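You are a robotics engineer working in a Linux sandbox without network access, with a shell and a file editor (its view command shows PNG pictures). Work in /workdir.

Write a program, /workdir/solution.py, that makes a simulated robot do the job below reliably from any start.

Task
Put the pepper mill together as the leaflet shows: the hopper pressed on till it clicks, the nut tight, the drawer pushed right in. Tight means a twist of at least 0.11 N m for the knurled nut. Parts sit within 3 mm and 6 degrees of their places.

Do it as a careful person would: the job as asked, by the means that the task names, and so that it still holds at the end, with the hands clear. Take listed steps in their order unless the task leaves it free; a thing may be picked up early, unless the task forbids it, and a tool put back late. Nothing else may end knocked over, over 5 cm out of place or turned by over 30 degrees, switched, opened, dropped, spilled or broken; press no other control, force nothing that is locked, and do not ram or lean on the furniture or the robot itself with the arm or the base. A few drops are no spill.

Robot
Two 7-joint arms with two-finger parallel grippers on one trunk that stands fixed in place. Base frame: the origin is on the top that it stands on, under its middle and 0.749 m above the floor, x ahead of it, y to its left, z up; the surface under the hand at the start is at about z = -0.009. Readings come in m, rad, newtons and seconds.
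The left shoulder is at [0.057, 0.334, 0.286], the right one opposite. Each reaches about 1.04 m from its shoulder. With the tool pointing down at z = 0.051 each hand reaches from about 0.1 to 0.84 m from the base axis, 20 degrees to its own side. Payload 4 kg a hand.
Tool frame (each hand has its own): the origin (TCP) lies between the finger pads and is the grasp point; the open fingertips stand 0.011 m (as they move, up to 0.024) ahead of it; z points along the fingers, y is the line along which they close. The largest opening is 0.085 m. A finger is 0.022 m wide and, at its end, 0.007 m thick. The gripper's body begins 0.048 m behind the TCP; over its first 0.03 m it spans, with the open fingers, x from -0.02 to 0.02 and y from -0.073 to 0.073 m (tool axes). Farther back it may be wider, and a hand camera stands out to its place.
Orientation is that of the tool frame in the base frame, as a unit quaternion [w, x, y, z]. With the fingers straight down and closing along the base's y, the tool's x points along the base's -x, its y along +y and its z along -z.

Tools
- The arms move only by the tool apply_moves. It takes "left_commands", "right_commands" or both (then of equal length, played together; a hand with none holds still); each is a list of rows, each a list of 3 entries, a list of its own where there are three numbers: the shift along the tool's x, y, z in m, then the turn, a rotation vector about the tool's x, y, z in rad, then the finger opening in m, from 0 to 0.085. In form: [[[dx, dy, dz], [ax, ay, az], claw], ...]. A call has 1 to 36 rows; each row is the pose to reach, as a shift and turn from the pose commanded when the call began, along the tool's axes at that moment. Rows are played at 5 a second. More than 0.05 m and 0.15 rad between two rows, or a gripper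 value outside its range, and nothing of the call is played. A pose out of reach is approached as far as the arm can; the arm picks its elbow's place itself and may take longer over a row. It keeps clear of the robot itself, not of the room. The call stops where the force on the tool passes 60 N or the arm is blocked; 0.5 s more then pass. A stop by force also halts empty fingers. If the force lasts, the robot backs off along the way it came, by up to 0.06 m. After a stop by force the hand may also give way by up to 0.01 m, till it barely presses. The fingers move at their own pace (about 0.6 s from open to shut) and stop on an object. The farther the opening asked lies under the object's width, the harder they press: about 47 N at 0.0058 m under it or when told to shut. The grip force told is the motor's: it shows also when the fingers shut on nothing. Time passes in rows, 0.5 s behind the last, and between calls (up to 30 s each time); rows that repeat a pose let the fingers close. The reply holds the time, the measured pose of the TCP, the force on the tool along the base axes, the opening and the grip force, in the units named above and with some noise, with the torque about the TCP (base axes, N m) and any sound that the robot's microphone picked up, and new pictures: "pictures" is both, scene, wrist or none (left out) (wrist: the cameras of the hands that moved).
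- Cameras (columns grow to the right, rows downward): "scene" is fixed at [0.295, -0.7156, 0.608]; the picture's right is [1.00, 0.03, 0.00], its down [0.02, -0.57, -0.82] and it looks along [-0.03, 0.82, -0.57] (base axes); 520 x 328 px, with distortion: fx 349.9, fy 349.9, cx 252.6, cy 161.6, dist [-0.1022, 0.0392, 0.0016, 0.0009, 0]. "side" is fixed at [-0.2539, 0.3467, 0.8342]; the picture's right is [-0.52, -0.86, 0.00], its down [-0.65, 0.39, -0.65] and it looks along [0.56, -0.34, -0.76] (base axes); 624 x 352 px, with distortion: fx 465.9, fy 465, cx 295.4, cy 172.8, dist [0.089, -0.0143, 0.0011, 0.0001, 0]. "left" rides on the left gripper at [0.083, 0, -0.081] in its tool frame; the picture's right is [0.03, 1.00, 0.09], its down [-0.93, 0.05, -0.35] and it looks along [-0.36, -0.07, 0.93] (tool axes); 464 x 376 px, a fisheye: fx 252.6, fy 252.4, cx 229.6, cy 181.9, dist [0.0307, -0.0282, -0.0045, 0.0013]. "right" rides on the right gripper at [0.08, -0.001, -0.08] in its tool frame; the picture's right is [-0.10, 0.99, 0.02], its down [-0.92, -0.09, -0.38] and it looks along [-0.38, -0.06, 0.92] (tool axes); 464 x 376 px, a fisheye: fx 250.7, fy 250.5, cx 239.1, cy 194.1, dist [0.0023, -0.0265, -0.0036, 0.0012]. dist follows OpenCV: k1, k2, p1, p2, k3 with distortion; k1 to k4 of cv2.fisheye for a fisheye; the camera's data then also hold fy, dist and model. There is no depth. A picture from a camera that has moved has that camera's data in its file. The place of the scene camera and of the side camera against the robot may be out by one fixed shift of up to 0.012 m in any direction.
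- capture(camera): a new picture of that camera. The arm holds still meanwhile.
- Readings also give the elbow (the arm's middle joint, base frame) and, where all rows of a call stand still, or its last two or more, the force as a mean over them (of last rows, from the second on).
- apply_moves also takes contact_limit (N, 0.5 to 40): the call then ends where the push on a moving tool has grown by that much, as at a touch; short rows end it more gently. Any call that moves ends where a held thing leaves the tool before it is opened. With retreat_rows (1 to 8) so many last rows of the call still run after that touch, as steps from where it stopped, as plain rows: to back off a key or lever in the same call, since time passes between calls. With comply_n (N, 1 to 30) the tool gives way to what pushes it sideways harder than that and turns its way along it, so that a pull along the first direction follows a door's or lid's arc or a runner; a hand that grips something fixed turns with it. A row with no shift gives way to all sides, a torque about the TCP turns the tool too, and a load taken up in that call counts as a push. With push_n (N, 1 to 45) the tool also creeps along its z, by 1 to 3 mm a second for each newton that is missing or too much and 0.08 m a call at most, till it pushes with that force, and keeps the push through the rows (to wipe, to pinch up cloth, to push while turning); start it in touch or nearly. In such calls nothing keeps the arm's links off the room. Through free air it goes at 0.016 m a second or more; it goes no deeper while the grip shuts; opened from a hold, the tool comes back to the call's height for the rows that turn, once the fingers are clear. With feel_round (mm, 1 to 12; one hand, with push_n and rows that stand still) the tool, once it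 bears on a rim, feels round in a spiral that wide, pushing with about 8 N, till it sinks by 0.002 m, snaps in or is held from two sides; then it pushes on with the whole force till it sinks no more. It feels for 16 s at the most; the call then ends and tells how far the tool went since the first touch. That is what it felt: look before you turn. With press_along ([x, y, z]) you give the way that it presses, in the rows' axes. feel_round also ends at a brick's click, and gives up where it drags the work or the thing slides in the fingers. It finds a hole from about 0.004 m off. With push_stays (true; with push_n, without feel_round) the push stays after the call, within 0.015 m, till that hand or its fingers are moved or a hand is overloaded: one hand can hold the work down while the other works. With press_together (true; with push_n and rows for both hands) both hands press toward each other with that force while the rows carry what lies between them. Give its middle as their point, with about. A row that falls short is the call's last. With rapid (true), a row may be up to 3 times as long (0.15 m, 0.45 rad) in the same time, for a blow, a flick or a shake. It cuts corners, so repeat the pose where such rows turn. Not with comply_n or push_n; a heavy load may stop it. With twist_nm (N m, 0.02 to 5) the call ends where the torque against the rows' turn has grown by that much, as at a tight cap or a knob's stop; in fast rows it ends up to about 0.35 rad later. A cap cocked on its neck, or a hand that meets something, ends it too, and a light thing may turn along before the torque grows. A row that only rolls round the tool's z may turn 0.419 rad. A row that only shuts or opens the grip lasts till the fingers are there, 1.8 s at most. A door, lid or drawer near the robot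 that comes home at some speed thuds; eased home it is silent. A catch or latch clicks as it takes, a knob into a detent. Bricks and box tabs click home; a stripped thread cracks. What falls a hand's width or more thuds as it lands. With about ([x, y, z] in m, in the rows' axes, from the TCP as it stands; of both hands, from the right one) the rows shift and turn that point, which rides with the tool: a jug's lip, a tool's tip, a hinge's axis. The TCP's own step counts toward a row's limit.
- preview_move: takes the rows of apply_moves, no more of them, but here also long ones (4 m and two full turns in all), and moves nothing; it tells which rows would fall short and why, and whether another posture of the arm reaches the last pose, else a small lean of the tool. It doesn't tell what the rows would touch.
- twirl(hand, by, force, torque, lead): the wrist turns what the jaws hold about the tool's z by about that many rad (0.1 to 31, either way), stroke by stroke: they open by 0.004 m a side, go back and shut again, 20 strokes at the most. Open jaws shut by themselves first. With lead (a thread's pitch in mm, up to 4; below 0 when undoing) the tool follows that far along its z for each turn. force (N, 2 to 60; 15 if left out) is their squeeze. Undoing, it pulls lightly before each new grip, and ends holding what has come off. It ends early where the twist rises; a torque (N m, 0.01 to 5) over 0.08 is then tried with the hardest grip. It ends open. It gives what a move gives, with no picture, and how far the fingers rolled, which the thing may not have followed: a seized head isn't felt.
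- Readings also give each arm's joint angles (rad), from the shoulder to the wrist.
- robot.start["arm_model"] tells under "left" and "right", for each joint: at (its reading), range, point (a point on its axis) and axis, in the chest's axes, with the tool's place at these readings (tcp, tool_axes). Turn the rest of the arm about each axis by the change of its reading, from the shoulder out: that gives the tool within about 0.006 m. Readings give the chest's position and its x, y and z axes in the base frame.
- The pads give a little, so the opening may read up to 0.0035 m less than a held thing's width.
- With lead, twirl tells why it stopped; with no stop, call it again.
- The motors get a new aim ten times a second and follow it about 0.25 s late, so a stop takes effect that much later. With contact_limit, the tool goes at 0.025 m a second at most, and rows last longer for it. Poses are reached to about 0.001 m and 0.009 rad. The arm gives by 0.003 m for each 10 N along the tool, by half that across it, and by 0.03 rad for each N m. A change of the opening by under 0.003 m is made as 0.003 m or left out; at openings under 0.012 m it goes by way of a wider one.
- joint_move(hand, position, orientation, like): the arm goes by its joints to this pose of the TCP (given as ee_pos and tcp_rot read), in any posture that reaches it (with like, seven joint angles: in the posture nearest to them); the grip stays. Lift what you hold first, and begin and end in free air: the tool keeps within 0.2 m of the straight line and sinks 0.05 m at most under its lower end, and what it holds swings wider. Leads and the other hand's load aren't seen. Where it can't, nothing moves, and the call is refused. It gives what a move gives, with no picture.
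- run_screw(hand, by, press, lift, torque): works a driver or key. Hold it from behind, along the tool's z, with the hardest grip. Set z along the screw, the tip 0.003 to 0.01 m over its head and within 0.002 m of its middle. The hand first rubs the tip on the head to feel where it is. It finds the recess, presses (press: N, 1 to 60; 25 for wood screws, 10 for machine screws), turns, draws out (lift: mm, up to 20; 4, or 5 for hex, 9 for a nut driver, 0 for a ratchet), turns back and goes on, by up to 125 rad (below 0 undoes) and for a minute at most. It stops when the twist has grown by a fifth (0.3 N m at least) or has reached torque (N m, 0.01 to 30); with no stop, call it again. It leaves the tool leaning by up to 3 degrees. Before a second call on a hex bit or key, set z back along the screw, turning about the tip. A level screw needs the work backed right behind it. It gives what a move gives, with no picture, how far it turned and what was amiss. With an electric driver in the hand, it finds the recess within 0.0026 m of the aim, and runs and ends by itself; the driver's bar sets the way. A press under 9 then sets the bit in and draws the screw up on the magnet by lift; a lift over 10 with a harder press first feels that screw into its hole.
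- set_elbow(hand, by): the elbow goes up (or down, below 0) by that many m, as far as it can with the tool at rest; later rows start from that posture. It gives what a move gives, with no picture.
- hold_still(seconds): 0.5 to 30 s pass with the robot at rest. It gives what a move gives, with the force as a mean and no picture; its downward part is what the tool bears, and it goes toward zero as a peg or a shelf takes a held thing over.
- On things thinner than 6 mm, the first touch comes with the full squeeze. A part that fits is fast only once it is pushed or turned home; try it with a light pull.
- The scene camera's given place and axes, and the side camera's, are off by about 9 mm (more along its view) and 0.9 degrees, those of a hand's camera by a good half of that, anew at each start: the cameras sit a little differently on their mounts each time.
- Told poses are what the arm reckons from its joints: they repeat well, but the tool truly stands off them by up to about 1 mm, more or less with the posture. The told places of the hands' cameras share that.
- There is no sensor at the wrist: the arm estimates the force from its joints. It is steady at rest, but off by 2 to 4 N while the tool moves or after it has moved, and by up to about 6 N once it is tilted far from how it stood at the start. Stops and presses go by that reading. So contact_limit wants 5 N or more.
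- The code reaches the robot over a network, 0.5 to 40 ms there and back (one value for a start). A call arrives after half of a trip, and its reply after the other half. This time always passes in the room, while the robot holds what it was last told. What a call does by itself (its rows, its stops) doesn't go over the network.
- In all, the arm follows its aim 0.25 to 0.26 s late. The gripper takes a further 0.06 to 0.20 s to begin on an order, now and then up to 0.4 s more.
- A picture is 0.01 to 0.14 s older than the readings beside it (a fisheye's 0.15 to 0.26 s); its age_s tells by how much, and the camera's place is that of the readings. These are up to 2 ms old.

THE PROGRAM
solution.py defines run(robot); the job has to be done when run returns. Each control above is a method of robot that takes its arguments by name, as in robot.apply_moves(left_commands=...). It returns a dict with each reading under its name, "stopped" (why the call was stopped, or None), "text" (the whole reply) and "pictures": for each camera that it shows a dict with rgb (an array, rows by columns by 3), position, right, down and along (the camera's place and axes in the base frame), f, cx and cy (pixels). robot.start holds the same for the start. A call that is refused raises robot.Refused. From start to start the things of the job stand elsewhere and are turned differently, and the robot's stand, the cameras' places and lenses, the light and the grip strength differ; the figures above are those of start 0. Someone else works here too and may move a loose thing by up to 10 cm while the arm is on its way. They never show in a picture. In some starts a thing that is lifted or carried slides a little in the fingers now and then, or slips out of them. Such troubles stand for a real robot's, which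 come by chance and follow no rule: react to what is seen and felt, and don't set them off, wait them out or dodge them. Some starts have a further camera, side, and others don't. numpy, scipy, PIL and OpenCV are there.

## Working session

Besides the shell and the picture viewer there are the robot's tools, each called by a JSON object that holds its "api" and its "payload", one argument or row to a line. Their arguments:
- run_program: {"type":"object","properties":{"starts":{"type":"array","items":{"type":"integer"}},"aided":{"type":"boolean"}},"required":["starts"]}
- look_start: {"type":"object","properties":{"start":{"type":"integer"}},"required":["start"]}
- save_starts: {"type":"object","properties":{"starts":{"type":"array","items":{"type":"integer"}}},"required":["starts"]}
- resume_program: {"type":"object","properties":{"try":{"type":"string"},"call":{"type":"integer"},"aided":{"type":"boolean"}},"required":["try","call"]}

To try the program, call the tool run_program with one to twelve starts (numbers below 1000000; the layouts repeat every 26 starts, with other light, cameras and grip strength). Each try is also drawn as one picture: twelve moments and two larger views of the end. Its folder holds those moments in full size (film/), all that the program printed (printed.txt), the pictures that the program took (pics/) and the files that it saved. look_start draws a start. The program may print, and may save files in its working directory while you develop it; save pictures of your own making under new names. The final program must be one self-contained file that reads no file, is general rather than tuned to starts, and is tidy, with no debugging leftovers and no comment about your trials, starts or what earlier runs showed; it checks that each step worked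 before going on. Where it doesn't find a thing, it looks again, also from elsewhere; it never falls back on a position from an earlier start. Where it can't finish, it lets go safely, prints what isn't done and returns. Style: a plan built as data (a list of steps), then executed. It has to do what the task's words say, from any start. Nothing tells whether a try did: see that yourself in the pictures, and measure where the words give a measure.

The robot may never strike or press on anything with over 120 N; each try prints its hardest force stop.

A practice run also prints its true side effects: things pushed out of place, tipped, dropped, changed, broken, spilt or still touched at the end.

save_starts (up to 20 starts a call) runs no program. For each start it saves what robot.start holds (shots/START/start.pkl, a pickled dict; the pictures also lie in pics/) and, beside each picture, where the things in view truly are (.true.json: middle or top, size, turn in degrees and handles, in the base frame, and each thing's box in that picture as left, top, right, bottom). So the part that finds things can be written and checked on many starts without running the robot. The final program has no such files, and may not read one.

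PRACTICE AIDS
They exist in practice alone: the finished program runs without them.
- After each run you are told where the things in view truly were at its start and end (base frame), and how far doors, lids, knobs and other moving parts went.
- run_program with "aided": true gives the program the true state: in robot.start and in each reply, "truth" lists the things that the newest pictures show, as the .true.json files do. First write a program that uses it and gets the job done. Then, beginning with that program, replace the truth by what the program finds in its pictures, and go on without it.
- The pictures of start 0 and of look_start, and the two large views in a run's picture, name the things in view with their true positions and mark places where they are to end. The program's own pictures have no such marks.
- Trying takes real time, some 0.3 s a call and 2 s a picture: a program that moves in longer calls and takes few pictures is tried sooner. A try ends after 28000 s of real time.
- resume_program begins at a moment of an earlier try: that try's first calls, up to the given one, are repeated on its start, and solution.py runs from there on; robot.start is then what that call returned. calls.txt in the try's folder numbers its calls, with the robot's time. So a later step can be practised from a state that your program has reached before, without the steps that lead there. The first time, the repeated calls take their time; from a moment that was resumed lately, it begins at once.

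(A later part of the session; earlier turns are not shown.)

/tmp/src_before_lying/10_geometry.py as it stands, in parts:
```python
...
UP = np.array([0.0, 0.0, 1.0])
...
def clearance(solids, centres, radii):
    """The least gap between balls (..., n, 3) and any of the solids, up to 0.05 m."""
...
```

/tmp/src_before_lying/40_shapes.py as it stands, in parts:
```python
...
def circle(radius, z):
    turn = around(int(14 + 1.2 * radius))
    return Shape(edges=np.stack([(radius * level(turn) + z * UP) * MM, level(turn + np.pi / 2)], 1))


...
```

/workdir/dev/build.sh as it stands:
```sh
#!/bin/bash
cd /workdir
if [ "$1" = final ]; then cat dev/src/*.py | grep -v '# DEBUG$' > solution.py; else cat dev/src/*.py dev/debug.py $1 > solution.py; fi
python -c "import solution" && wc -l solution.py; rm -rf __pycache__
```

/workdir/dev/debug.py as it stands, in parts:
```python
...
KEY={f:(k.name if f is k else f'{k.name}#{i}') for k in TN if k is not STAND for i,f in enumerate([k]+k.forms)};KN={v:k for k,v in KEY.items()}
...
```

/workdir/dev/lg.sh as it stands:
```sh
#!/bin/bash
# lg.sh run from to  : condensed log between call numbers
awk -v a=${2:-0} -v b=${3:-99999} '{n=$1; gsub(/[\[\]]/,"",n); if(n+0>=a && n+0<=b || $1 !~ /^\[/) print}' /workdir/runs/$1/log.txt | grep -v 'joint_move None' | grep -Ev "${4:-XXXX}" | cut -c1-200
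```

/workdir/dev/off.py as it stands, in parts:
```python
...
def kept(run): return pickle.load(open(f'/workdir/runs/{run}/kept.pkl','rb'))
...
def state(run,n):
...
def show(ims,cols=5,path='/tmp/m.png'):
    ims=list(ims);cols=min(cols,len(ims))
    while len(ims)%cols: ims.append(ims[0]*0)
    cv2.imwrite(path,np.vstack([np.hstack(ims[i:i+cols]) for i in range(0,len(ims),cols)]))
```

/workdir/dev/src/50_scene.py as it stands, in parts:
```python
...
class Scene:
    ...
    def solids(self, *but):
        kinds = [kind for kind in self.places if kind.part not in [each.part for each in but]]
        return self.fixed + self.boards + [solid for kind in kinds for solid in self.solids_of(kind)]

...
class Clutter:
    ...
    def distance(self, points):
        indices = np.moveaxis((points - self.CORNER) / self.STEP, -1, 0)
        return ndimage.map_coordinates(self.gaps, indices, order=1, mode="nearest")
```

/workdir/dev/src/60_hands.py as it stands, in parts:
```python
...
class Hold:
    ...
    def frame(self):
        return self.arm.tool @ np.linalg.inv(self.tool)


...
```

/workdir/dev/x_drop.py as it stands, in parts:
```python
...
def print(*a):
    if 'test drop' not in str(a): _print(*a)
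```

```bash
cd /workdir/dev; ./lg.sh 066_start69 0 999 "in hand" | head -60
```

```text
[101] == the case in reach of both hands 276.1 101
[109] search case [[0.0]]
[109] search case [[0.0], [0.33, 0.07]]
[132] search case [[0.0, 0.0], [0.3, 0.03]]
[132] hold case ('right', 0.8, 78, 0.0) 0.0
[141] track case 2 0.38 [-0.55 -0.28]
[141] search crank [[0.16, 0.0]]
[141] hold case ('right', 0.8, 78, 0.0) 0.0
[145]   err case#2 [-0.25 -0.31  0.6 ] tilt 92 90
[151] grip case 82.1 81.8 [-0.58  0.48 -0.15]
[152] bias [-0.13  0.55  0.14]
[164] !! the case had fallen over
[164] == the case in reach of both hands 366.8 164
[173] search case [[0.55]]
[189] track case 1 0.57 [0.96 0.62]
[189]   err case [0.01 0.4  0.74] 89.3
[189] shades [0.059198960183006466, -0.10243925063683332, 0.051046526384620934, 0.5494060929145078]
[189]   err case [0.01 0.4  0.74] -0.7
[189] places [(array([0.3 , 0.15]), -0.52, 104.3, 'right'), (array([0.3 , 0.15]), -1.3, 0.03, 'right')]
[189] hold case ('right', 0.0, 32, 0.0) 0.0
[198] track case 2 0.5 [ 0.08 -0.29]
[198] hold case ('right', 0.0, 32, 0.0) 0.0
[201] track case 1 0.4 [-0.17  1.03]
[201]   err case [0.09 0.23 0.58] -0.6
[207] grip case 32.3 33.5 [ 0.77 -0.02 -0.44]
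[208] bias [ 0.57  0.09 -0.  ]
[217] drawn out 0.43 0.1
[236] track case 1 0.56 [-1.45  5.11]
[236]   err case [ 0.77 -0.56  0.68] -0.5
[236] shades [0.6247609564226297, 0.0435939251736073, -0.11203578012331622, 0.04583711522053423]
[236]   err case [ 0.77 -0.56  0.68] -0.5
[236] places [(array([0.3 , 0.16]), -1.32, -1.48, 'right'), (array([0.3 , 0.15]), -1.32, 0.03, 'right')]
[236] cpu 14.861352248000001
```

```bash
cd /workdir; dev/build.sh; rm -rf runs/06[345]_start69/pics runs/06[34]_start69/kept.pkl; df -h . | tail -1
```

```text
2450 solution.py
/dev/vda        252G   13G   69G  16% /
```

{"api": "run_program", "payload": {
  "starts": [90,91,92,93,94,95,96,97,98,99]
}}

```text
start 90: the program ran to its end; ended at 1314 s after 796 calls; force stops 0; side effects: none; picture: runs/067_start90/film.png
truly, at the start (base frame, m): pepper mill case middle [0.701, -0.328, 0.031], turned -122.0 degrees; grinder spindle middle [0.342, -0.313, 0.043], turned 132.0 degrees; burr ring middle [0.727, -0.484, 0.0], turned 4.0 degrees; hopper lid middle [0.526, -0.188, -0.004], turned 174.0 degrees; crank middle [0.426, -0.237, 0.007], turned -40.0 degrees; pepper drawer middle [0.488, -0.546, 0.009], turned 38.0 degrees; brass hopper middle [0.788, -0.532, 0.007], turned -18.0 degrees; knurled nut middle [0.574, -0.365, -0.001], turned 41.0 degrees; pepper mill leaflet middle [0.279, -0.61, 0.122], turned 118.0 degrees; spindle block middle [0.342, -0.313, 0.001], turned 168.0 degrees; wide pane middle [0.22, -0.079, 0.057], turned -137.0 degrees; brass finial middle [0.326, -0.12, 0.001], turned 133.0 degrees; brass finial middle [0.318, -0.189, 0.001], turned 138.0 degrees; wide pane middle [0.189, -0.047, 0.057], turned -137.0 degrees; brass finial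 middle [0.258, -0.117, 0.001], turned 138.0 degrees; narrow pane middle [0.158, -0.014, 0.057], turned -137.0 degrees
truly, at the end (base frame, m): pepper mill case middle [0.708, -0.344, 0.031], turned -128.0 degrees; grinder spindle middle [0.708, -0.344, 0.087], turned 143.0 degrees; burr ring middle [0.708, -0.343, 0.071], turned 154.0 degrees; hopper lid middle [0.708, -0.344, 0.11], turned -41.0 degrees; crank middle [0.689, -0.368, 0.13], turned -128.0 degrees; pepper drawer middle [0.696, -0.334, 0.018], turned -128.0 degrees; brass hopper middle [0.708, -0.344, 0.087], turned 39.0 degrees; knurled nut middle [0.707, -0.345, 0.133], turned 175.0 degrees
the drawer in its opening: the drawer has been moved
The pepper mill is put together.

start 91: the program ran to its end; ended at 1316 s after 805 calls; force stops 0; side effects: none; picture: runs/067_start91/film.png
truly, at the start (base frame, m): pepper mill case middle [0.365, -0.257, 0.032], turned 115.0 degrees; grinder spindle middle [0.172, -0.232, 0.044], turned 16.0 degrees; burr ring middle [0.309, 0.098, 0.002], turned 144.0 degrees; hopper lid middle [0.343, -0.106, -0.002], turned -111.0 degrees; crank middle [0.268, -0.099, 0.009], turned 114.0 degrees; pepper drawer middle [0.219, 0.017, 0.01], turned 145.0 degrees; brass hopper middle [0.066, 0.193, 0.009], turned 43.0 degrees; knurled nut middle [0.194, 0.349, 0.001], turned 54.0 degrees; pepper mill leaflet middle [0.566, -0.086, 0.129], turned -93.0 degrees; pillar candle middle [0.351, -0.401, 0.024], turned -104.0 degrees; brass finial middle [0.293, -0.41, 0.003], turned -55.0 degrees; brass finial middle [0.312, -0.456, 0.003], turned -87.0 degrees; wide pane middle [0.282, -0.517, 0.057], turned 5.0 degrees; wide pane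 middle [0.286, -0.56, 0.057], turned 5.0 degrees; spindle block middle [0.172, -0.232, 0.002], turned -56.0 degrees; brass finial middle [0.191, -0.402, 0.003], turned -64.0 degrees
truly, at the end (base frame, m): pepper mill case middle [0.381, 0.019, 0.032], turned 171.0 degrees; grinder spindle middle [0.381, 0.019, 0.088], turned 171.0 degrees; burr ring middle [0.381, 0.02, 0.072], turned -127.0 degrees; hopper lid middle [0.381, 0.02, 0.11], turned -36.0 degrees; crank middle [0.353, 0.025, 0.131], turned 170.0 degrees; pepper drawer middle [0.384, 0.035, 0.02], turned 171.0 degrees; brass hopper middle [0.381, 0.019, 0.088], turned 156.0 degrees; knurled nut middle [0.381, 0.02, 0.134], turned -69.0 degrees
the case in reach of both hands: the case was not where it had been seen
The pepper mill is put together.

start 92: the program ran to its end; ended at 1677 s after 989 calls; force stops 0; side effects: none; picture: runs/067_start92/film.png
truly, at the start (base frame, m): pepper mill case middle [0.259, 0.197, 0.038], turned -94.0 degrees; grinder spindle middle [0.068, 0.096, 0.049], turned 77.0 degrees; burr ring middle [0.321, 0.392, 0.009], turned -154.0 degrees; hopper lid middle [0.047, 0.2, 0.004], turned -35.0 degrees; crank middle [0.276, -0.014, 0.015], turned -126.0 degrees; pepper drawer middle [0.175, 0.33, 0.017], turned -62.0 degrees; brass hopper middle [0.264, 0.511, 0.015], turned 85.0 degrees; knurled nut middle [-0.014, 0.405, 0.008], turned 1.0 degrees; pepper mill leaflet middle [0.489, 0.291, 0.124], turned -80.0 degrees; pillar candle middle [0.317, -0.128, 0.034], turned -43.0 degrees; brass finial middle [0.231, -0.071, 0.01], turned -111.0 degrees; wide pane middle [0.228, -0.193, 0.062], turned 6.0 degrees; brass finial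 middle [0.22, -0.113, 0.01], turned -90.0 degrees; brass finial middle [0.168, -0.042, 0.01], turned -122.0 degrees; wide pane middle [0.232, -0.235, 0.062], turned 6.0 degrees; brass finial middle [0.173, -0.142, 0.01], turned -84.0 degrees
truly, at the end (base frame, m): pepper mill case middle [0.249, 0.18, 0.038], turned -6.0 degrees; grinder spindle middle [0.25, 0.18, 0.091], turned -5.0 degrees; burr ring middle [0.249, 0.18, 0.076], turned 22.0 degrees; hopper lid middle [0.25, 0.18, 0.113], turned -148.0 degrees; crank middle [0.279, 0.177, 0.133], turned -6.0 degrees; pepper drawer middle [0.247, 0.166, 0.026], turned -6.0 degrees; brass hopper middle [0.249, 0.18, 0.092], turned -38.0 degrees; knurled nut middle [0.251, 0.18, 0.136], turned 166.0 degrees
the nut on the thread: the nut is not where it was seen
The pepper mill is put together.

start 93: the program ran to its end; ended at 2227 s after 1663 calls; force stops 0; side effects: none; picture: runs/067_start93/film.png
truly, at the start (base frame, m): pepper mill case middle [0.312, 0.088, 0.036], turned 0.0 degrees; grinder spindle middle [0.114, -0.045, 0.048], turned -64.0 degrees; burr ring middle [0.325, 0.349, 0.006], turned 162.0 degrees; hopper lid middle [0.249, -0.045, 0.002], turned -153.0 degrees; crank middle [0.198, 0.091, 0.013], turned -95.0 degrees; pepper drawer middle [0.179, 0.235, 0.014], turned 85.0 degrees; brass hopper middle [0.227, 0.456, 0.013], turned 80.0 degrees; knurled nut middle [0.375, 0.161, 0.005], turned 137.0 degrees; pepper mill leaflet middle [0.553, 0.084, 0.122], turned -102.0 degrees; pillar candle middle [0.353, -0.212, 0.027], turned -145.0 degrees; spindle block middle [0.114, -0.045, 0.007], turned -87.0 degrees
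truly, at the end (base frame, m): pepper mill case middle [0.301, 0.092, 0.036], turned -5.0 degrees; grinder spindle middle [0.302, 0.092, 0.091], turned 86.0 degrees; burr ring middle [0.301, 0.093, 0.075], turned 78.0 degrees; hopper lid middle [0.301, 0.092, 0.113], turned 98.0 degrees; crank middle [0.331, 0.09, 0.133], turned -5.0 degrees; pepper drawer middle [0.299, 0.077, 0.024], turned -5.0 degrees; brass hopper middle [0.301, 0.092, 0.091], turned 96.0 degrees; knurled nut middle [0.302, 0.092, 0.136], turned -14.0 degrees
the spindle in the case: the part slipped out of the right hand
the hopper on the case: the part slipped out of the right hand
the hopper on the case: the hopper did not go into its seat
the hopper on the case: the hopper did not go into its seat
the hopper on the case: the hopper did not go into its seat
the hopper on the case: the hopper did not go into its seat
the hopper on the case: the hopper did not go into its seat
the hopper on the case: the hopper did not go into its seat
The pepper mill is put together.

start 94: the program ran to its end; ended at 1306 s after 762 calls; force stops 0; side effects: none; picture: runs/067_start94/film.png
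truly, at the start (base frame, m): pepper mill case middle [0.392, 0.025, 0.033], turned -96.0 degrees; grinder spindle middle [0.492, -0.192, 0.046], turned -87.0 degrees; burr ring middle [0.341, -0.103, 0.002], turned -53.0 degrees; hopper lid middle [0.627, 0.044, -0.002], turned -30.0 degrees; crank middle [0.501, -0.041, 0.009], turned -146.0 degrees; pepper drawer middle [0.262, -0.103, 0.011], turned 33.0 degrees; brass hopper middle [0.097, -0.124, 0.009], turned -164.0 degrees; knurled nut middle [0.305, -0.235, 0.001], turned -54.0 degrees; pepper mill leaflet middle [0.453, 0.237, 0.135], turned -4.0 degrees; spindle block middle [0.492, -0.192, 0.002], turned 9.0 degrees; pillar candle middle [0.735, 0.075, 0.024], turned 38.0 degrees; brass finial middle [0.669, -0.12, 0.002], turned 3.0 degrees
truly, at the end (base frame, m): pepper mill case middle [0.402, 0.019, 0.033], turned -101.0 degrees; grinder spindle middle [0.402, 0.019, 0.091], turned 170.0 degrees; burr ring middle [0.401, 0.019, 0.074], turned 126.0 degrees; hopper lid middle [0.402, 0.019, 0.114], turned 163.0 degrees; crank middle [0.397, -0.011, 0.136], turned -100.0 degrees; pepper drawer middle [0.386, 0.022, 0.021], turned -101.0 degrees; brass hopper middle [0.402, 0.019, 0.091], turned -35.0 degrees; knurled nut middle [0.401, 0.018, 0.138], turned 112.0 degrees
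The pepper mill is put together.

start 95: the program ran to its end; ended at 1469 s after 889 calls; force stops 0; side effects: none; picture: runs/067_start95/film.png
truly, at the start (base frame, m): pepper mill case middle [0.286, 0.112, 0.04], turned -19.0 degrees; grinder spindle middle [0.197, 0.012, 0.052], turned -83.0 degrees; burr ring middle [0.162, 0.448, 0.008], turned -46.0 degrees; hopper lid middle [0.064, 0.163, 0.003], turned 83.0 degrees; crank middle [0.133, 0.106, 0.015], turned -162.0 degrees; pepper drawer middle [0.288, 0.334, 0.017], turned -136.0 degrees; brass hopper middle [0.322, 0.492, 0.015], turned -86.0 degrees; knurled nut middle [0.137, 0.333, 0.007], turned 63.0 degrees; pepper mill leaflet middle [0.552, 0.103, 0.128], turned -77.0 degrees; pillar candle middle [0.339, -0.168, 0.03], turned -47.0 degrees; brass finial middle [0.275, -0.115, 0.008], turned -92.0 degrees; spindle block middle [0.197, 0.012, 0.008], turned -87.0 degrees; brass finial middle [0.225, -0.143, 0.008], turned -63.0 degrees; brass finial middle [0.24, -0.186, 0.008], turned -48.0 degrees; wide pane middle [0.256, -0.279, 0.056], turned -3.0 degrees; brass finial middle [0.196, -0.215, 0.008], turned -103.0 degrees
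truly, at the end (base frame, m): pepper mill case middle [0.336, 0.103, 0.04], turned -23.0 degrees; grinder spindle middle [0.336, 0.103, 0.099], turned -111.0 degrees; burr ring middle [0.336, 0.104, 0.082], turned -100.0 degrees; hopper lid middle [0.336, 0.103, 0.122], turned -10.0 degrees; crank middle [0.366, 0.092, 0.144], turned -22.0 degrees; pepper drawer middle [0.329, 0.088, 0.027], turned -23.0 degrees; brass hopper middle [0.336, 0.103, 0.099], turned 132.0 degrees; knurled nut middle [0.337, 0.103, 0.147], turned -19.0 degrees
The pepper mill is put together.

start 96: the program ran to its end; ended at 1503 s after 955 calls; force stops 0; side effects: none; picture: runs/067_start96/film.png
truly, at the start (base frame, m): pepper mill case middle [0.078, -0.17, 0.036], turned -64.0 degrees; grinder spindle middle [0.231, -0.259, 0.048], turned 87.0 degrees; burr ring middle [0.272, 0.033, 0.007], turned -53.0 degrees; hopper lid middle [0.268, -0.385, 0.002], turned -12.0 degrees; crank middle [0.336, -0.237, 0.013], turned 101.0 degrees; pepper drawer middle [0.263, -0.146, 0.015], turned -131.0 degrees; brass hopper middle [0.077, 0.135, 0.013], turned 76.0 degrees; knurled nut middle [0.096, 0.028, 0.006], turned -155.0 degrees; pepper mill leaflet middle [0.5, -0.115, 0.128], turned -95.0 degrees; pillar candle middle [0.355, -0.488, 0.031], turned -77.0 degrees; wide pane middle [0.247, -0.589, 0.06], turned -8.0 degrees; wide pane middle [0.241, -0.631, 0.06], turned -8.0 degrees; brass finial middle [0.258, -0.527, 0.007], turned -87.0 degrees; narrow pane middle [0.235, -0.673, 0.06], turned -8.0 degrees; brass finial middle [0.255, -0.461, 0.007], turned -94.0 degrees; narrow pane middle [0.229, -0.715, 0.06], turned -8.0 degrees
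truly, at the end (base frame, m): pepper mill case middle [0.33, -0.054, 0.036], turned -178.0 degrees; grinder spindle middle [0.33, -0.054, 0.091], turned 176.0 degrees; burr ring middle [0.33, -0.053, 0.075], turned 50.0 degrees; hopper lid middle [0.33, -0.054, 0.113], turned 54.0 degrees; crank middle [0.301, -0.052, 0.134], turned 176.0 degrees; pepper drawer middle [0.33, -0.038, 0.024], turned -178.0 degrees; brass hopper middle [0.33, -0.054, 0.092], turned -133.0 degrees; knurled nut middle [0.33, -0.054, 0.136], turned -57.0 degrees
the burr ring in the case: the burr ring has been moved
The pepper mill is put together.

start 97: the program ran to its end; ended at 1658 s after 1017 calls; force stops 0; side effects: none; picture: runs/067_start97/film.png
truly, at the start (base frame, m): pepper mill case middle [0.32, -0.22, 0.032], turned 89.0 degrees; grinder spindle middle [0.078, -0.132, 0.044], turned 70.0 degrees; burr ring middle [0.23, 0.007, 0.002], turned -21.0 degrees; hopper lid middle [0.178, -0.149, -0.002], turned -127.0 degrees; crank middle [0.219, -0.076, 0.009], turned -27.0 degrees; pepper drawer middle [0.14, 0.036, 0.01], turned 179.0 degrees; brass hopper middle [0.248, 0.166, 0.009], turned -57.0 degrees; knurled nut middle [0.265, 0.295, 0.001], turned -13.0 degrees; pepper mill leaflet middle [0.546, -0.086, 0.12], turned -76.0 degrees; pillar candle middle [0.318, -0.385, 0.025], turned -64.0 degrees; narrow pane middle [0.279, -0.536, 0.05], turned 29.0 degrees; wide pane middle [0.26, -0.502, 0.05], turned 29.0 degrees; narrow pane middle [0.298, -0.57, 0.05], turned 29.0 degrees; wide pane middle [0.24, -0.469, 0.05], turned 29.0 degrees; brass finial middle [0.255, -0.375, 0.002], turned -121.0 degrees; pane rack middle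 [0.269, -0.519, 0.005], turned -61.0 degrees
truly, at the end (base frame, m): pepper mill case middle [0.356, -0.237, 0.032], turned 172.0 degrees; grinder spindle middle [0.357, -0.237, 0.087], turned 80.0 degrees; burr ring middle [0.356, -0.237, 0.071], turned 70.0 degrees; hopper lid middle [0.356, -0.237, 0.109], turned -55.0 degrees; crank middle [0.328, -0.232, 0.13], turned 172.0 degrees; pepper drawer middle [0.359, -0.222, 0.02], turned 172.0 degrees; brass hopper middle [0.356, -0.237, 0.088], turned 113.0 degrees; knurled nut middle [0.356, -0.236, 0.133], turned 74.0 degrees
the drawer in its opening: the part slipped out of the right hand
the drawer in its opening: the part slipped out of the left hand
The pepper mill is put together.

start 98: the program ran to its end; ended at 2357 s after 1553 calls; force stops 0; side effects: none; picture: runs/067_start98/film.png
truly, at the start (base frame, m): pepper mill case middle [0.33, 0.072, 0.036], turned 38.0 degrees; grinder spindle middle [0.161, 0.075, 0.048], turned -35.0 degrees; burr ring middle [0.351, 0.399, 0.007], turned -26.0 degrees; hopper lid middle [0.132, 0.181, 0.003], turned 104.0 degrees; crank middle [0.389, 0.196, 0.014], turned 109.0 degrees; pepper drawer middle [0.299, 0.208, 0.015], turned 83.0 degrees; brass hopper middle [0.181, 0.358, 0.014], turned -27.0 degrees; knurled nut middle [0.354, 0.274, 0.006], turned -125.0 degrees; pepper mill leaflet middle [0.595, 0.177, 0.14], turned -108.0 degrees; pillar candle middle [0.334, -0.228, 0.032], turned -100.0 degrees; spindle block middle [0.161, 0.075, 0.007], turned -117.0 degrees; brass finial middle [0.241, -0.18, 0.009], turned -71.0 degrees; brass finial middle [0.203, -0.157, 0.009], turned -80.0 degrees; brass finial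 middle [0.274, -0.216, 0.009], turned -51.0 degrees; wide pane middle [0.293, -0.306, 0.057], turned -43.0 degrees; brass finial middle [0.193, -0.202, 0.009], turned -82.0 degrees
truly, at the end (base frame, m): pepper mill case middle [0.254, 0.062, 0.036], turned 41.0 degrees; grinder spindle middle [0.254, 0.062, 0.089], turned -167.0 degrees; burr ring middle [0.254, 0.062, 0.074], turned -69.0 degrees; hopper lid middle [0.254, 0.062, 0.111], turned 46.0 degrees; crank middle [0.262, 0.033, 0.129], turned -78.0 degrees; pepper drawer middle [0.263, 0.051, 0.024], turned 41.0 degrees; brass hopper middle [0.254, 0.062, 0.09], turned -34.0 degrees; knurled nut middle [0.417, 0.01, 0.006], turned -44.0 degrees
the table's height felt: the table was not felt where it was seen
the table's height felt: something lies where the table was to be felt
the table's height felt: something lies where the table was to be felt
the case in reach of both hands: the case was not where it had been seen
the nut tight: the nut did not come down tight
the nut tight: the part slipped out of the right hand
the nut tight: there is no room to move the nut
the nut tight: there is no room to move the nut
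the nut tight: there is no room to move the nut
the crank pointing as on the leaflet: there is no nut to turn the crank by
the crank pointing as on the leaflet: there is no nut to turn the crank by
the crank pointing as on the leaflet: there is no nut to turn the crank by
the drawer in its opening: the part slipped out of the right hand
the drawer in its opening: the part slipped out of the right hand
the drawer right in: the case was not where it had been seen
the drawer right in: the drawer is not seen in the case
the drawer right in: the part slipped out of the right hand
Not done: the nut tight; the crank pointing as on the leaflet

start 99: the program ran to its end; ended at 1784 s after 1108 calls; force stops 0; side effects: lantern candle tipped; lantern candle was pushed out of place; picture: runs/067_start99/film.png
truly, at the start (base frame, m): pepper mill case middle [0.117, -0.168, 0.033], turned 110.0 degrees; grinder spindle middle [0.175, -0.293, 0.045], turned -2.0 degrees; burr ring middle [0.338, 0.005, 0.003], turned -174.0 degrees; hopper lid middle [0.259, -0.123, -0.001], turned -178.0 degrees; crank middle [0.355, -0.295, 0.01], turned 172.0 degrees; pepper drawer middle [0.16, -0.009, 0.011], turned 34.0 degrees; brass hopper middle [0.049, 0.171, 0.01], turned -63.0 degrees; knurled nut middle [0.318, -0.226, 0.002], turned -19.0 degrees; pepper mill leaflet middle [0.563, -0.055, 0.135], turned -84.0 degrees; wide pane middle [0.361, -0.53, 0.054], turned -24.0 degrees; wide pane middle [0.344, -0.567, 0.054], turned -24.0 degrees; narrow pane middle [0.327, -0.604, 0.054], turned -24.0 degrees; narrow pane middle [0.31, -0.641, 0.054], turned -24.0 degrees; pane rack middle [0.335, -0.586, 0.006], turned -114.0 degrees; pillar candle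 middle [0.371, -0.419, 0.029], turned -87.0 degrees; brass finial middle [0.287, -0.478, 0.004], turned -73.0 degrees
truly, at the end (base frame, m): pepper mill case middle [0.337, 0.125, 0.033], turned -94.0 degrees; grinder spindle middle [0.337, 0.124, 0.088], turned 176.0 degrees; burr ring middle [0.337, 0.124, 0.072], turned 67.0 degrees; hopper lid middle [0.337, 0.125, 0.11], turned -19.0 degrees; crank middle [0.335, 0.095, 0.131], turned -94.0 degrees; pepper drawer middle [0.321, 0.125, 0.021], turned -94.0 degrees; brass hopper middle [0.337, 0.125, 0.089], turned 153.0 degrees; knurled nut middle [0.337, 0.123, 0.134], turned 102.0 degrees
the case in reach of both hands: the case was not where it had been seen
the crank on the spindle's square: the part slipped out of the right hand
the crank on the spindle's square: the right hand touched something too early
the drawer in its opening: the part slipped out of the right hand
the drawer in its opening: the part slipped out of the right hand
the drawer in its opening: the part slipped out of the right hand
The pepper mill is put together.
```

```bash
cd /workdir/dev; grep -v 'joint_move None' ../runs/067_start98/log.txt | awk '/== the table.s height/{f=1} /== the spindle/{f=0} f' | cut -c1-150 | head -20; grep -v 'joint_move None' ../runs/067_start98/log.txt | awk '/== the nut on/{f=1} /== the crank pointing/{f=0} f' | cut -c1-150
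```

```text
[75] == the table's height felt 107.8 75
[86] !! the table was not felt where it was seen
[86] == the table's height felt 149.5 86
[89] !! something lies where the table was to be felt
[89] == the table's height felt 151.4 89
[99] !! something lies where the table was to be felt
[99] == the table's height felt 171.5 99
[111] table 0.0021335600589878437 -0.0024783060088974483
[112] == the case in reach of both hands 196.4 112
[130] track case 1 0.01 [-12.27  -0.89]
[130] search case [[0.44, 0.01, 0.01]]
[143] search case [[0.51]]
[143] !! the case was not where it had been seen
[143] == the case in reach of both hands 242.0 143
[163] track case 1 0.7 [-0.69 -1.35]
[163] shades [0.060604192133386685, -0.11866162965167369, 0.03637766174834389, 0.6882194382551287]
[163] places [(array([0.28, 0.02]), -0.87, -1.5, 'right'), (array([0.3 , 0.03]), -0.87, 0.05, 'right')]
[508] == the nut on the thread 762.5 508
[508] hold nut ('right', 0.0, 21.5, 0.0) 0.0
[516] track nut 2 0.22 [ 0.37 -1.03]
[516]   stripes 0.0018
[516]   settle [('nut', -1, 0.1), ('nut#3', -5, 0.0)]
[516] hold nut ('right', 0.0, 21.5, 0.0) 0.0
[520] track nut 1 0.26 [-0.62 -0.57]
[526] grip nut 19.5 20.5 [-0.26 -0.15  0.52]
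[537] grip nut 19.1 20.5 [0.06 0.04 0.22]
[538] bias [-0.37  0.    0.  ]
[539] hover 0.0 0.0 12 0
[544] load nut 0.2 -0.0 0.22 0.2
[552] load nut 1.6 -0.0 0.72 0.72
[552] track case 1 0.39 [0.3  0.81]
[558] lower nut [0. 0. 0.] 0.0 2.6 [0.9  0.56] [-0.6 -2.1  1.8]
[560] == the nut tight 830.6 560
[570] track case 1 0.48 [-1.56 -1.44]
[570] crank [0.37, 0.37, 0.37, 0.37, 0.16, 0.16] [-69.87  10.14]
[570] post 0.20082639189450494 [[-0.5, -0.86, -0.07], [0.32, 0.09, 0.13]] (array([ 0.06,  1.12,  0.  ,  1.91, -0.99,  1.56, -0.09]), 0.437693688248139
[594]   > twirl the grip shut on nothing []  898.7
[594] twirl the grip shut on nothing 0.017 [-0.5 -0.3  2.4] [ 0. -0.] 
[617] touch 151.5 -7.357169603883551 None [ 0.7 -2.5  0.9]
[618] !! the nut did not come down tight
[618] == the nut tight 936.8 618
[632] search nut [[0.24, 0.05], [0.14, 0.05], [0.24, 0.09]]
[652] search nut [[0.14], [0.1], [0.02, 0.0]]
[652]   stripes 0.0256
[652]   settle [('nut#2', 3, 0.12), ('nut#2', -178, 0.18)]
[652] hold nut ('left', 0.65, 21.5, 0.0) 5.21
[663] track nut 2 0.19 [0.24 0.05]
[663] hold nut None 14.0
[663] hold nut ('right', 0.0, 18, 1.5) 1.56
[679] track nut 2 0.2 [0.66 1.68]
[679] hold nut ('right', 0.0, 18, 1.5) 1.69
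[684] track nut 1 0.22 [ 0.2  -1.82]
[690] grip nut 16.8 17.1 [ 0.07 -0.24 -0.29]
[691] bias [1.5  0.31 0.  ]
[712] search nut [[0.36, 0.0], [0.25, 0.01], [0.08, 0.07]]
[728] search nut [[0.12], [0.11], [0.01, 0.0]]
[728]   stripes 0.0071
[728]   settle [('nut#2', 146, 0.11), ('nut#2', -28, 0.19)]
[728] hold nut ('right', 0.8, 21.5, 0.0) 0.01
[740] track nut 2 0.19 [0.5  0.05]
[740] hold nut ('right', 0.8, 21.5, 0.0) 0.01
[745] track nut 1 0.2 [-0.31 -0.26]
[751] table felt 0.2661609258601365
[756] grip nut 20.3 20.5 [ 0.19 -0.38 -0.1 ]
[757] bias [0.53 0.34 0.55]
[779] search nut [[0.54, 0.03], [0.21, 0.07], [0.09, 0.02]]
[800] search nut [[0.23], [0.07], [0.01, 0.0]]
[800]   stripes 0.0019
[800]   settle [('nut', -5, 0.23), ('nut#3', -4, 0.0)]
[800] hold nut ('right', 0.0, 21.5, 0.0) 0.0
[817] track nut 2 0.24 [0.16 0.57]
[817]   stripes 0.0025
[817]   settle [('nut', 3, 0.24), ('nut#3', -1, 0.0)]
[817] hold nut ('right', 0.0, 21.5, 0.0) 0.0
[821] track nut 1 0.27 [-0.57 -0.3 ]
[829] grip nut 20.3 20.5 [0.16 0.3  0.14]
[843] grip nut 20.3 20.5 [ 0.01 -0.48  0.64]
[844] bias [-0.58  0.62 -0.01]
[845] hover 0.0 0.0 12 0
[847]   > apply_moves stopped in row 8 (right hand): the held thing left the tool; the commanded pose is now the measured one [] thud [ 0.35 -0.04  0.
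[847] !! the part slipped out of the right hand
[847] == the nut tight 1271.5 847
[860] search nut [[0.23, 0.03], [0.13, 0.05], [0.15, 0.05]]
[880] search nut [[0.1], [0.08], [0.03, 0.02]]
[880]   stripes 0.0037
[880]   settle [('nut', 0, 0.33), ('nut#3', -1, 0.03)]
[880] hold nut None 14.0
[880] hold nut None 24
[893] track nut 2 0.33 [-0.25  0.04]
[893]   stripes 0.003
[893]   settle [('nut', -6, 0.33), ('nut#3', 0, 0.12)]
[893] shove nut 50.0 None None
[893] !! there is no room to move the nut
[893] == the nut tight 1337.0 893
[893] hold nut None 14.0
[893] hold nut None 24
[902] track nut 2 0.38 [0.16 0.  ]
[902]   stripes 0.0026
[902]   settle [('nut', -5, 0.37), ('nut#3', 2, 0.12)]
[902] shove nut 50.0 None None
[902] !! there is no room to move the nut
[902] == the nut tight 1349.4 902
[902] hold nut None 14.0
[902] hold nut None 24
[916] track nut 2 0.3 [-0.14  0.1 ]
[916]   stripes 0.0033
[916]   settle [('nut', -1, 0.29), ('nut#3', -2, 0.11)]
[916] shove nut 50.0 None None
[916] !! there is no room to move the nut
```

```bash
cd /workdir/dev; cat > /tmp/t.py <<'E'
exec(open('/workdir/dev/off.py').read())
K=kept('067_start98');A,sc=state('067_start98',13)
ims=[np.ascontiguousarray(k['picture']['rgb'][...,::-1]) for k in K if k['call'] in(520,538,544,552,893)]
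for b in sc.boards: print(b.frame[:3,3],b.half,b.frame[:3,0])
xs=np.mgrid[0.9:-0.1:376j,0.7:-0.53:464j];P=np.stack([xs[0],xs[1],0*xs[0]],-1)
im=np.zeros((376,464,3),np.uint8)
for z in np.arange(0.01,0.3,0.02):
    Q=P+z*UP;im[...,2]+=np.uint8(16*(sc.clutter.distance(Q)<0));im[...,1]+=np.uint8(16*(clearance(sc.solids(),Q[:,:,None],0)<0))
im=np.uint8(255*(im/255)**0.4)
cv2.circle(im,(int((0.7-0.01)/1.23*464),int((0.9-0.417)*376)),4,(255,255,255),-1)
show(ims+[im],3);print({KEY[k]:f[:3,3] for k,f in sc.places.items()})
E
python3 /tmp/t.py
```

```text
[0.61 0.17 0.12] (0.22833026481124477, 0.18491820055156996, 0.054) [-0.32 -0.95  0.  ]
[ 0.49 -0.52  0.12] (0.24998630556300297, 0.1845346744904137, 0.054) [-0.11 -0.99  0.  ]
{'drawer': array([ 0.29,  0.21, -0.  ]), 'case': array([ 0.29,  0.03, -0.  ]), 'spindle block': array([ 0.16,  0.07, -0.  ]), 'nut': array([ 0.42,  0.01, -0.  ])}
```

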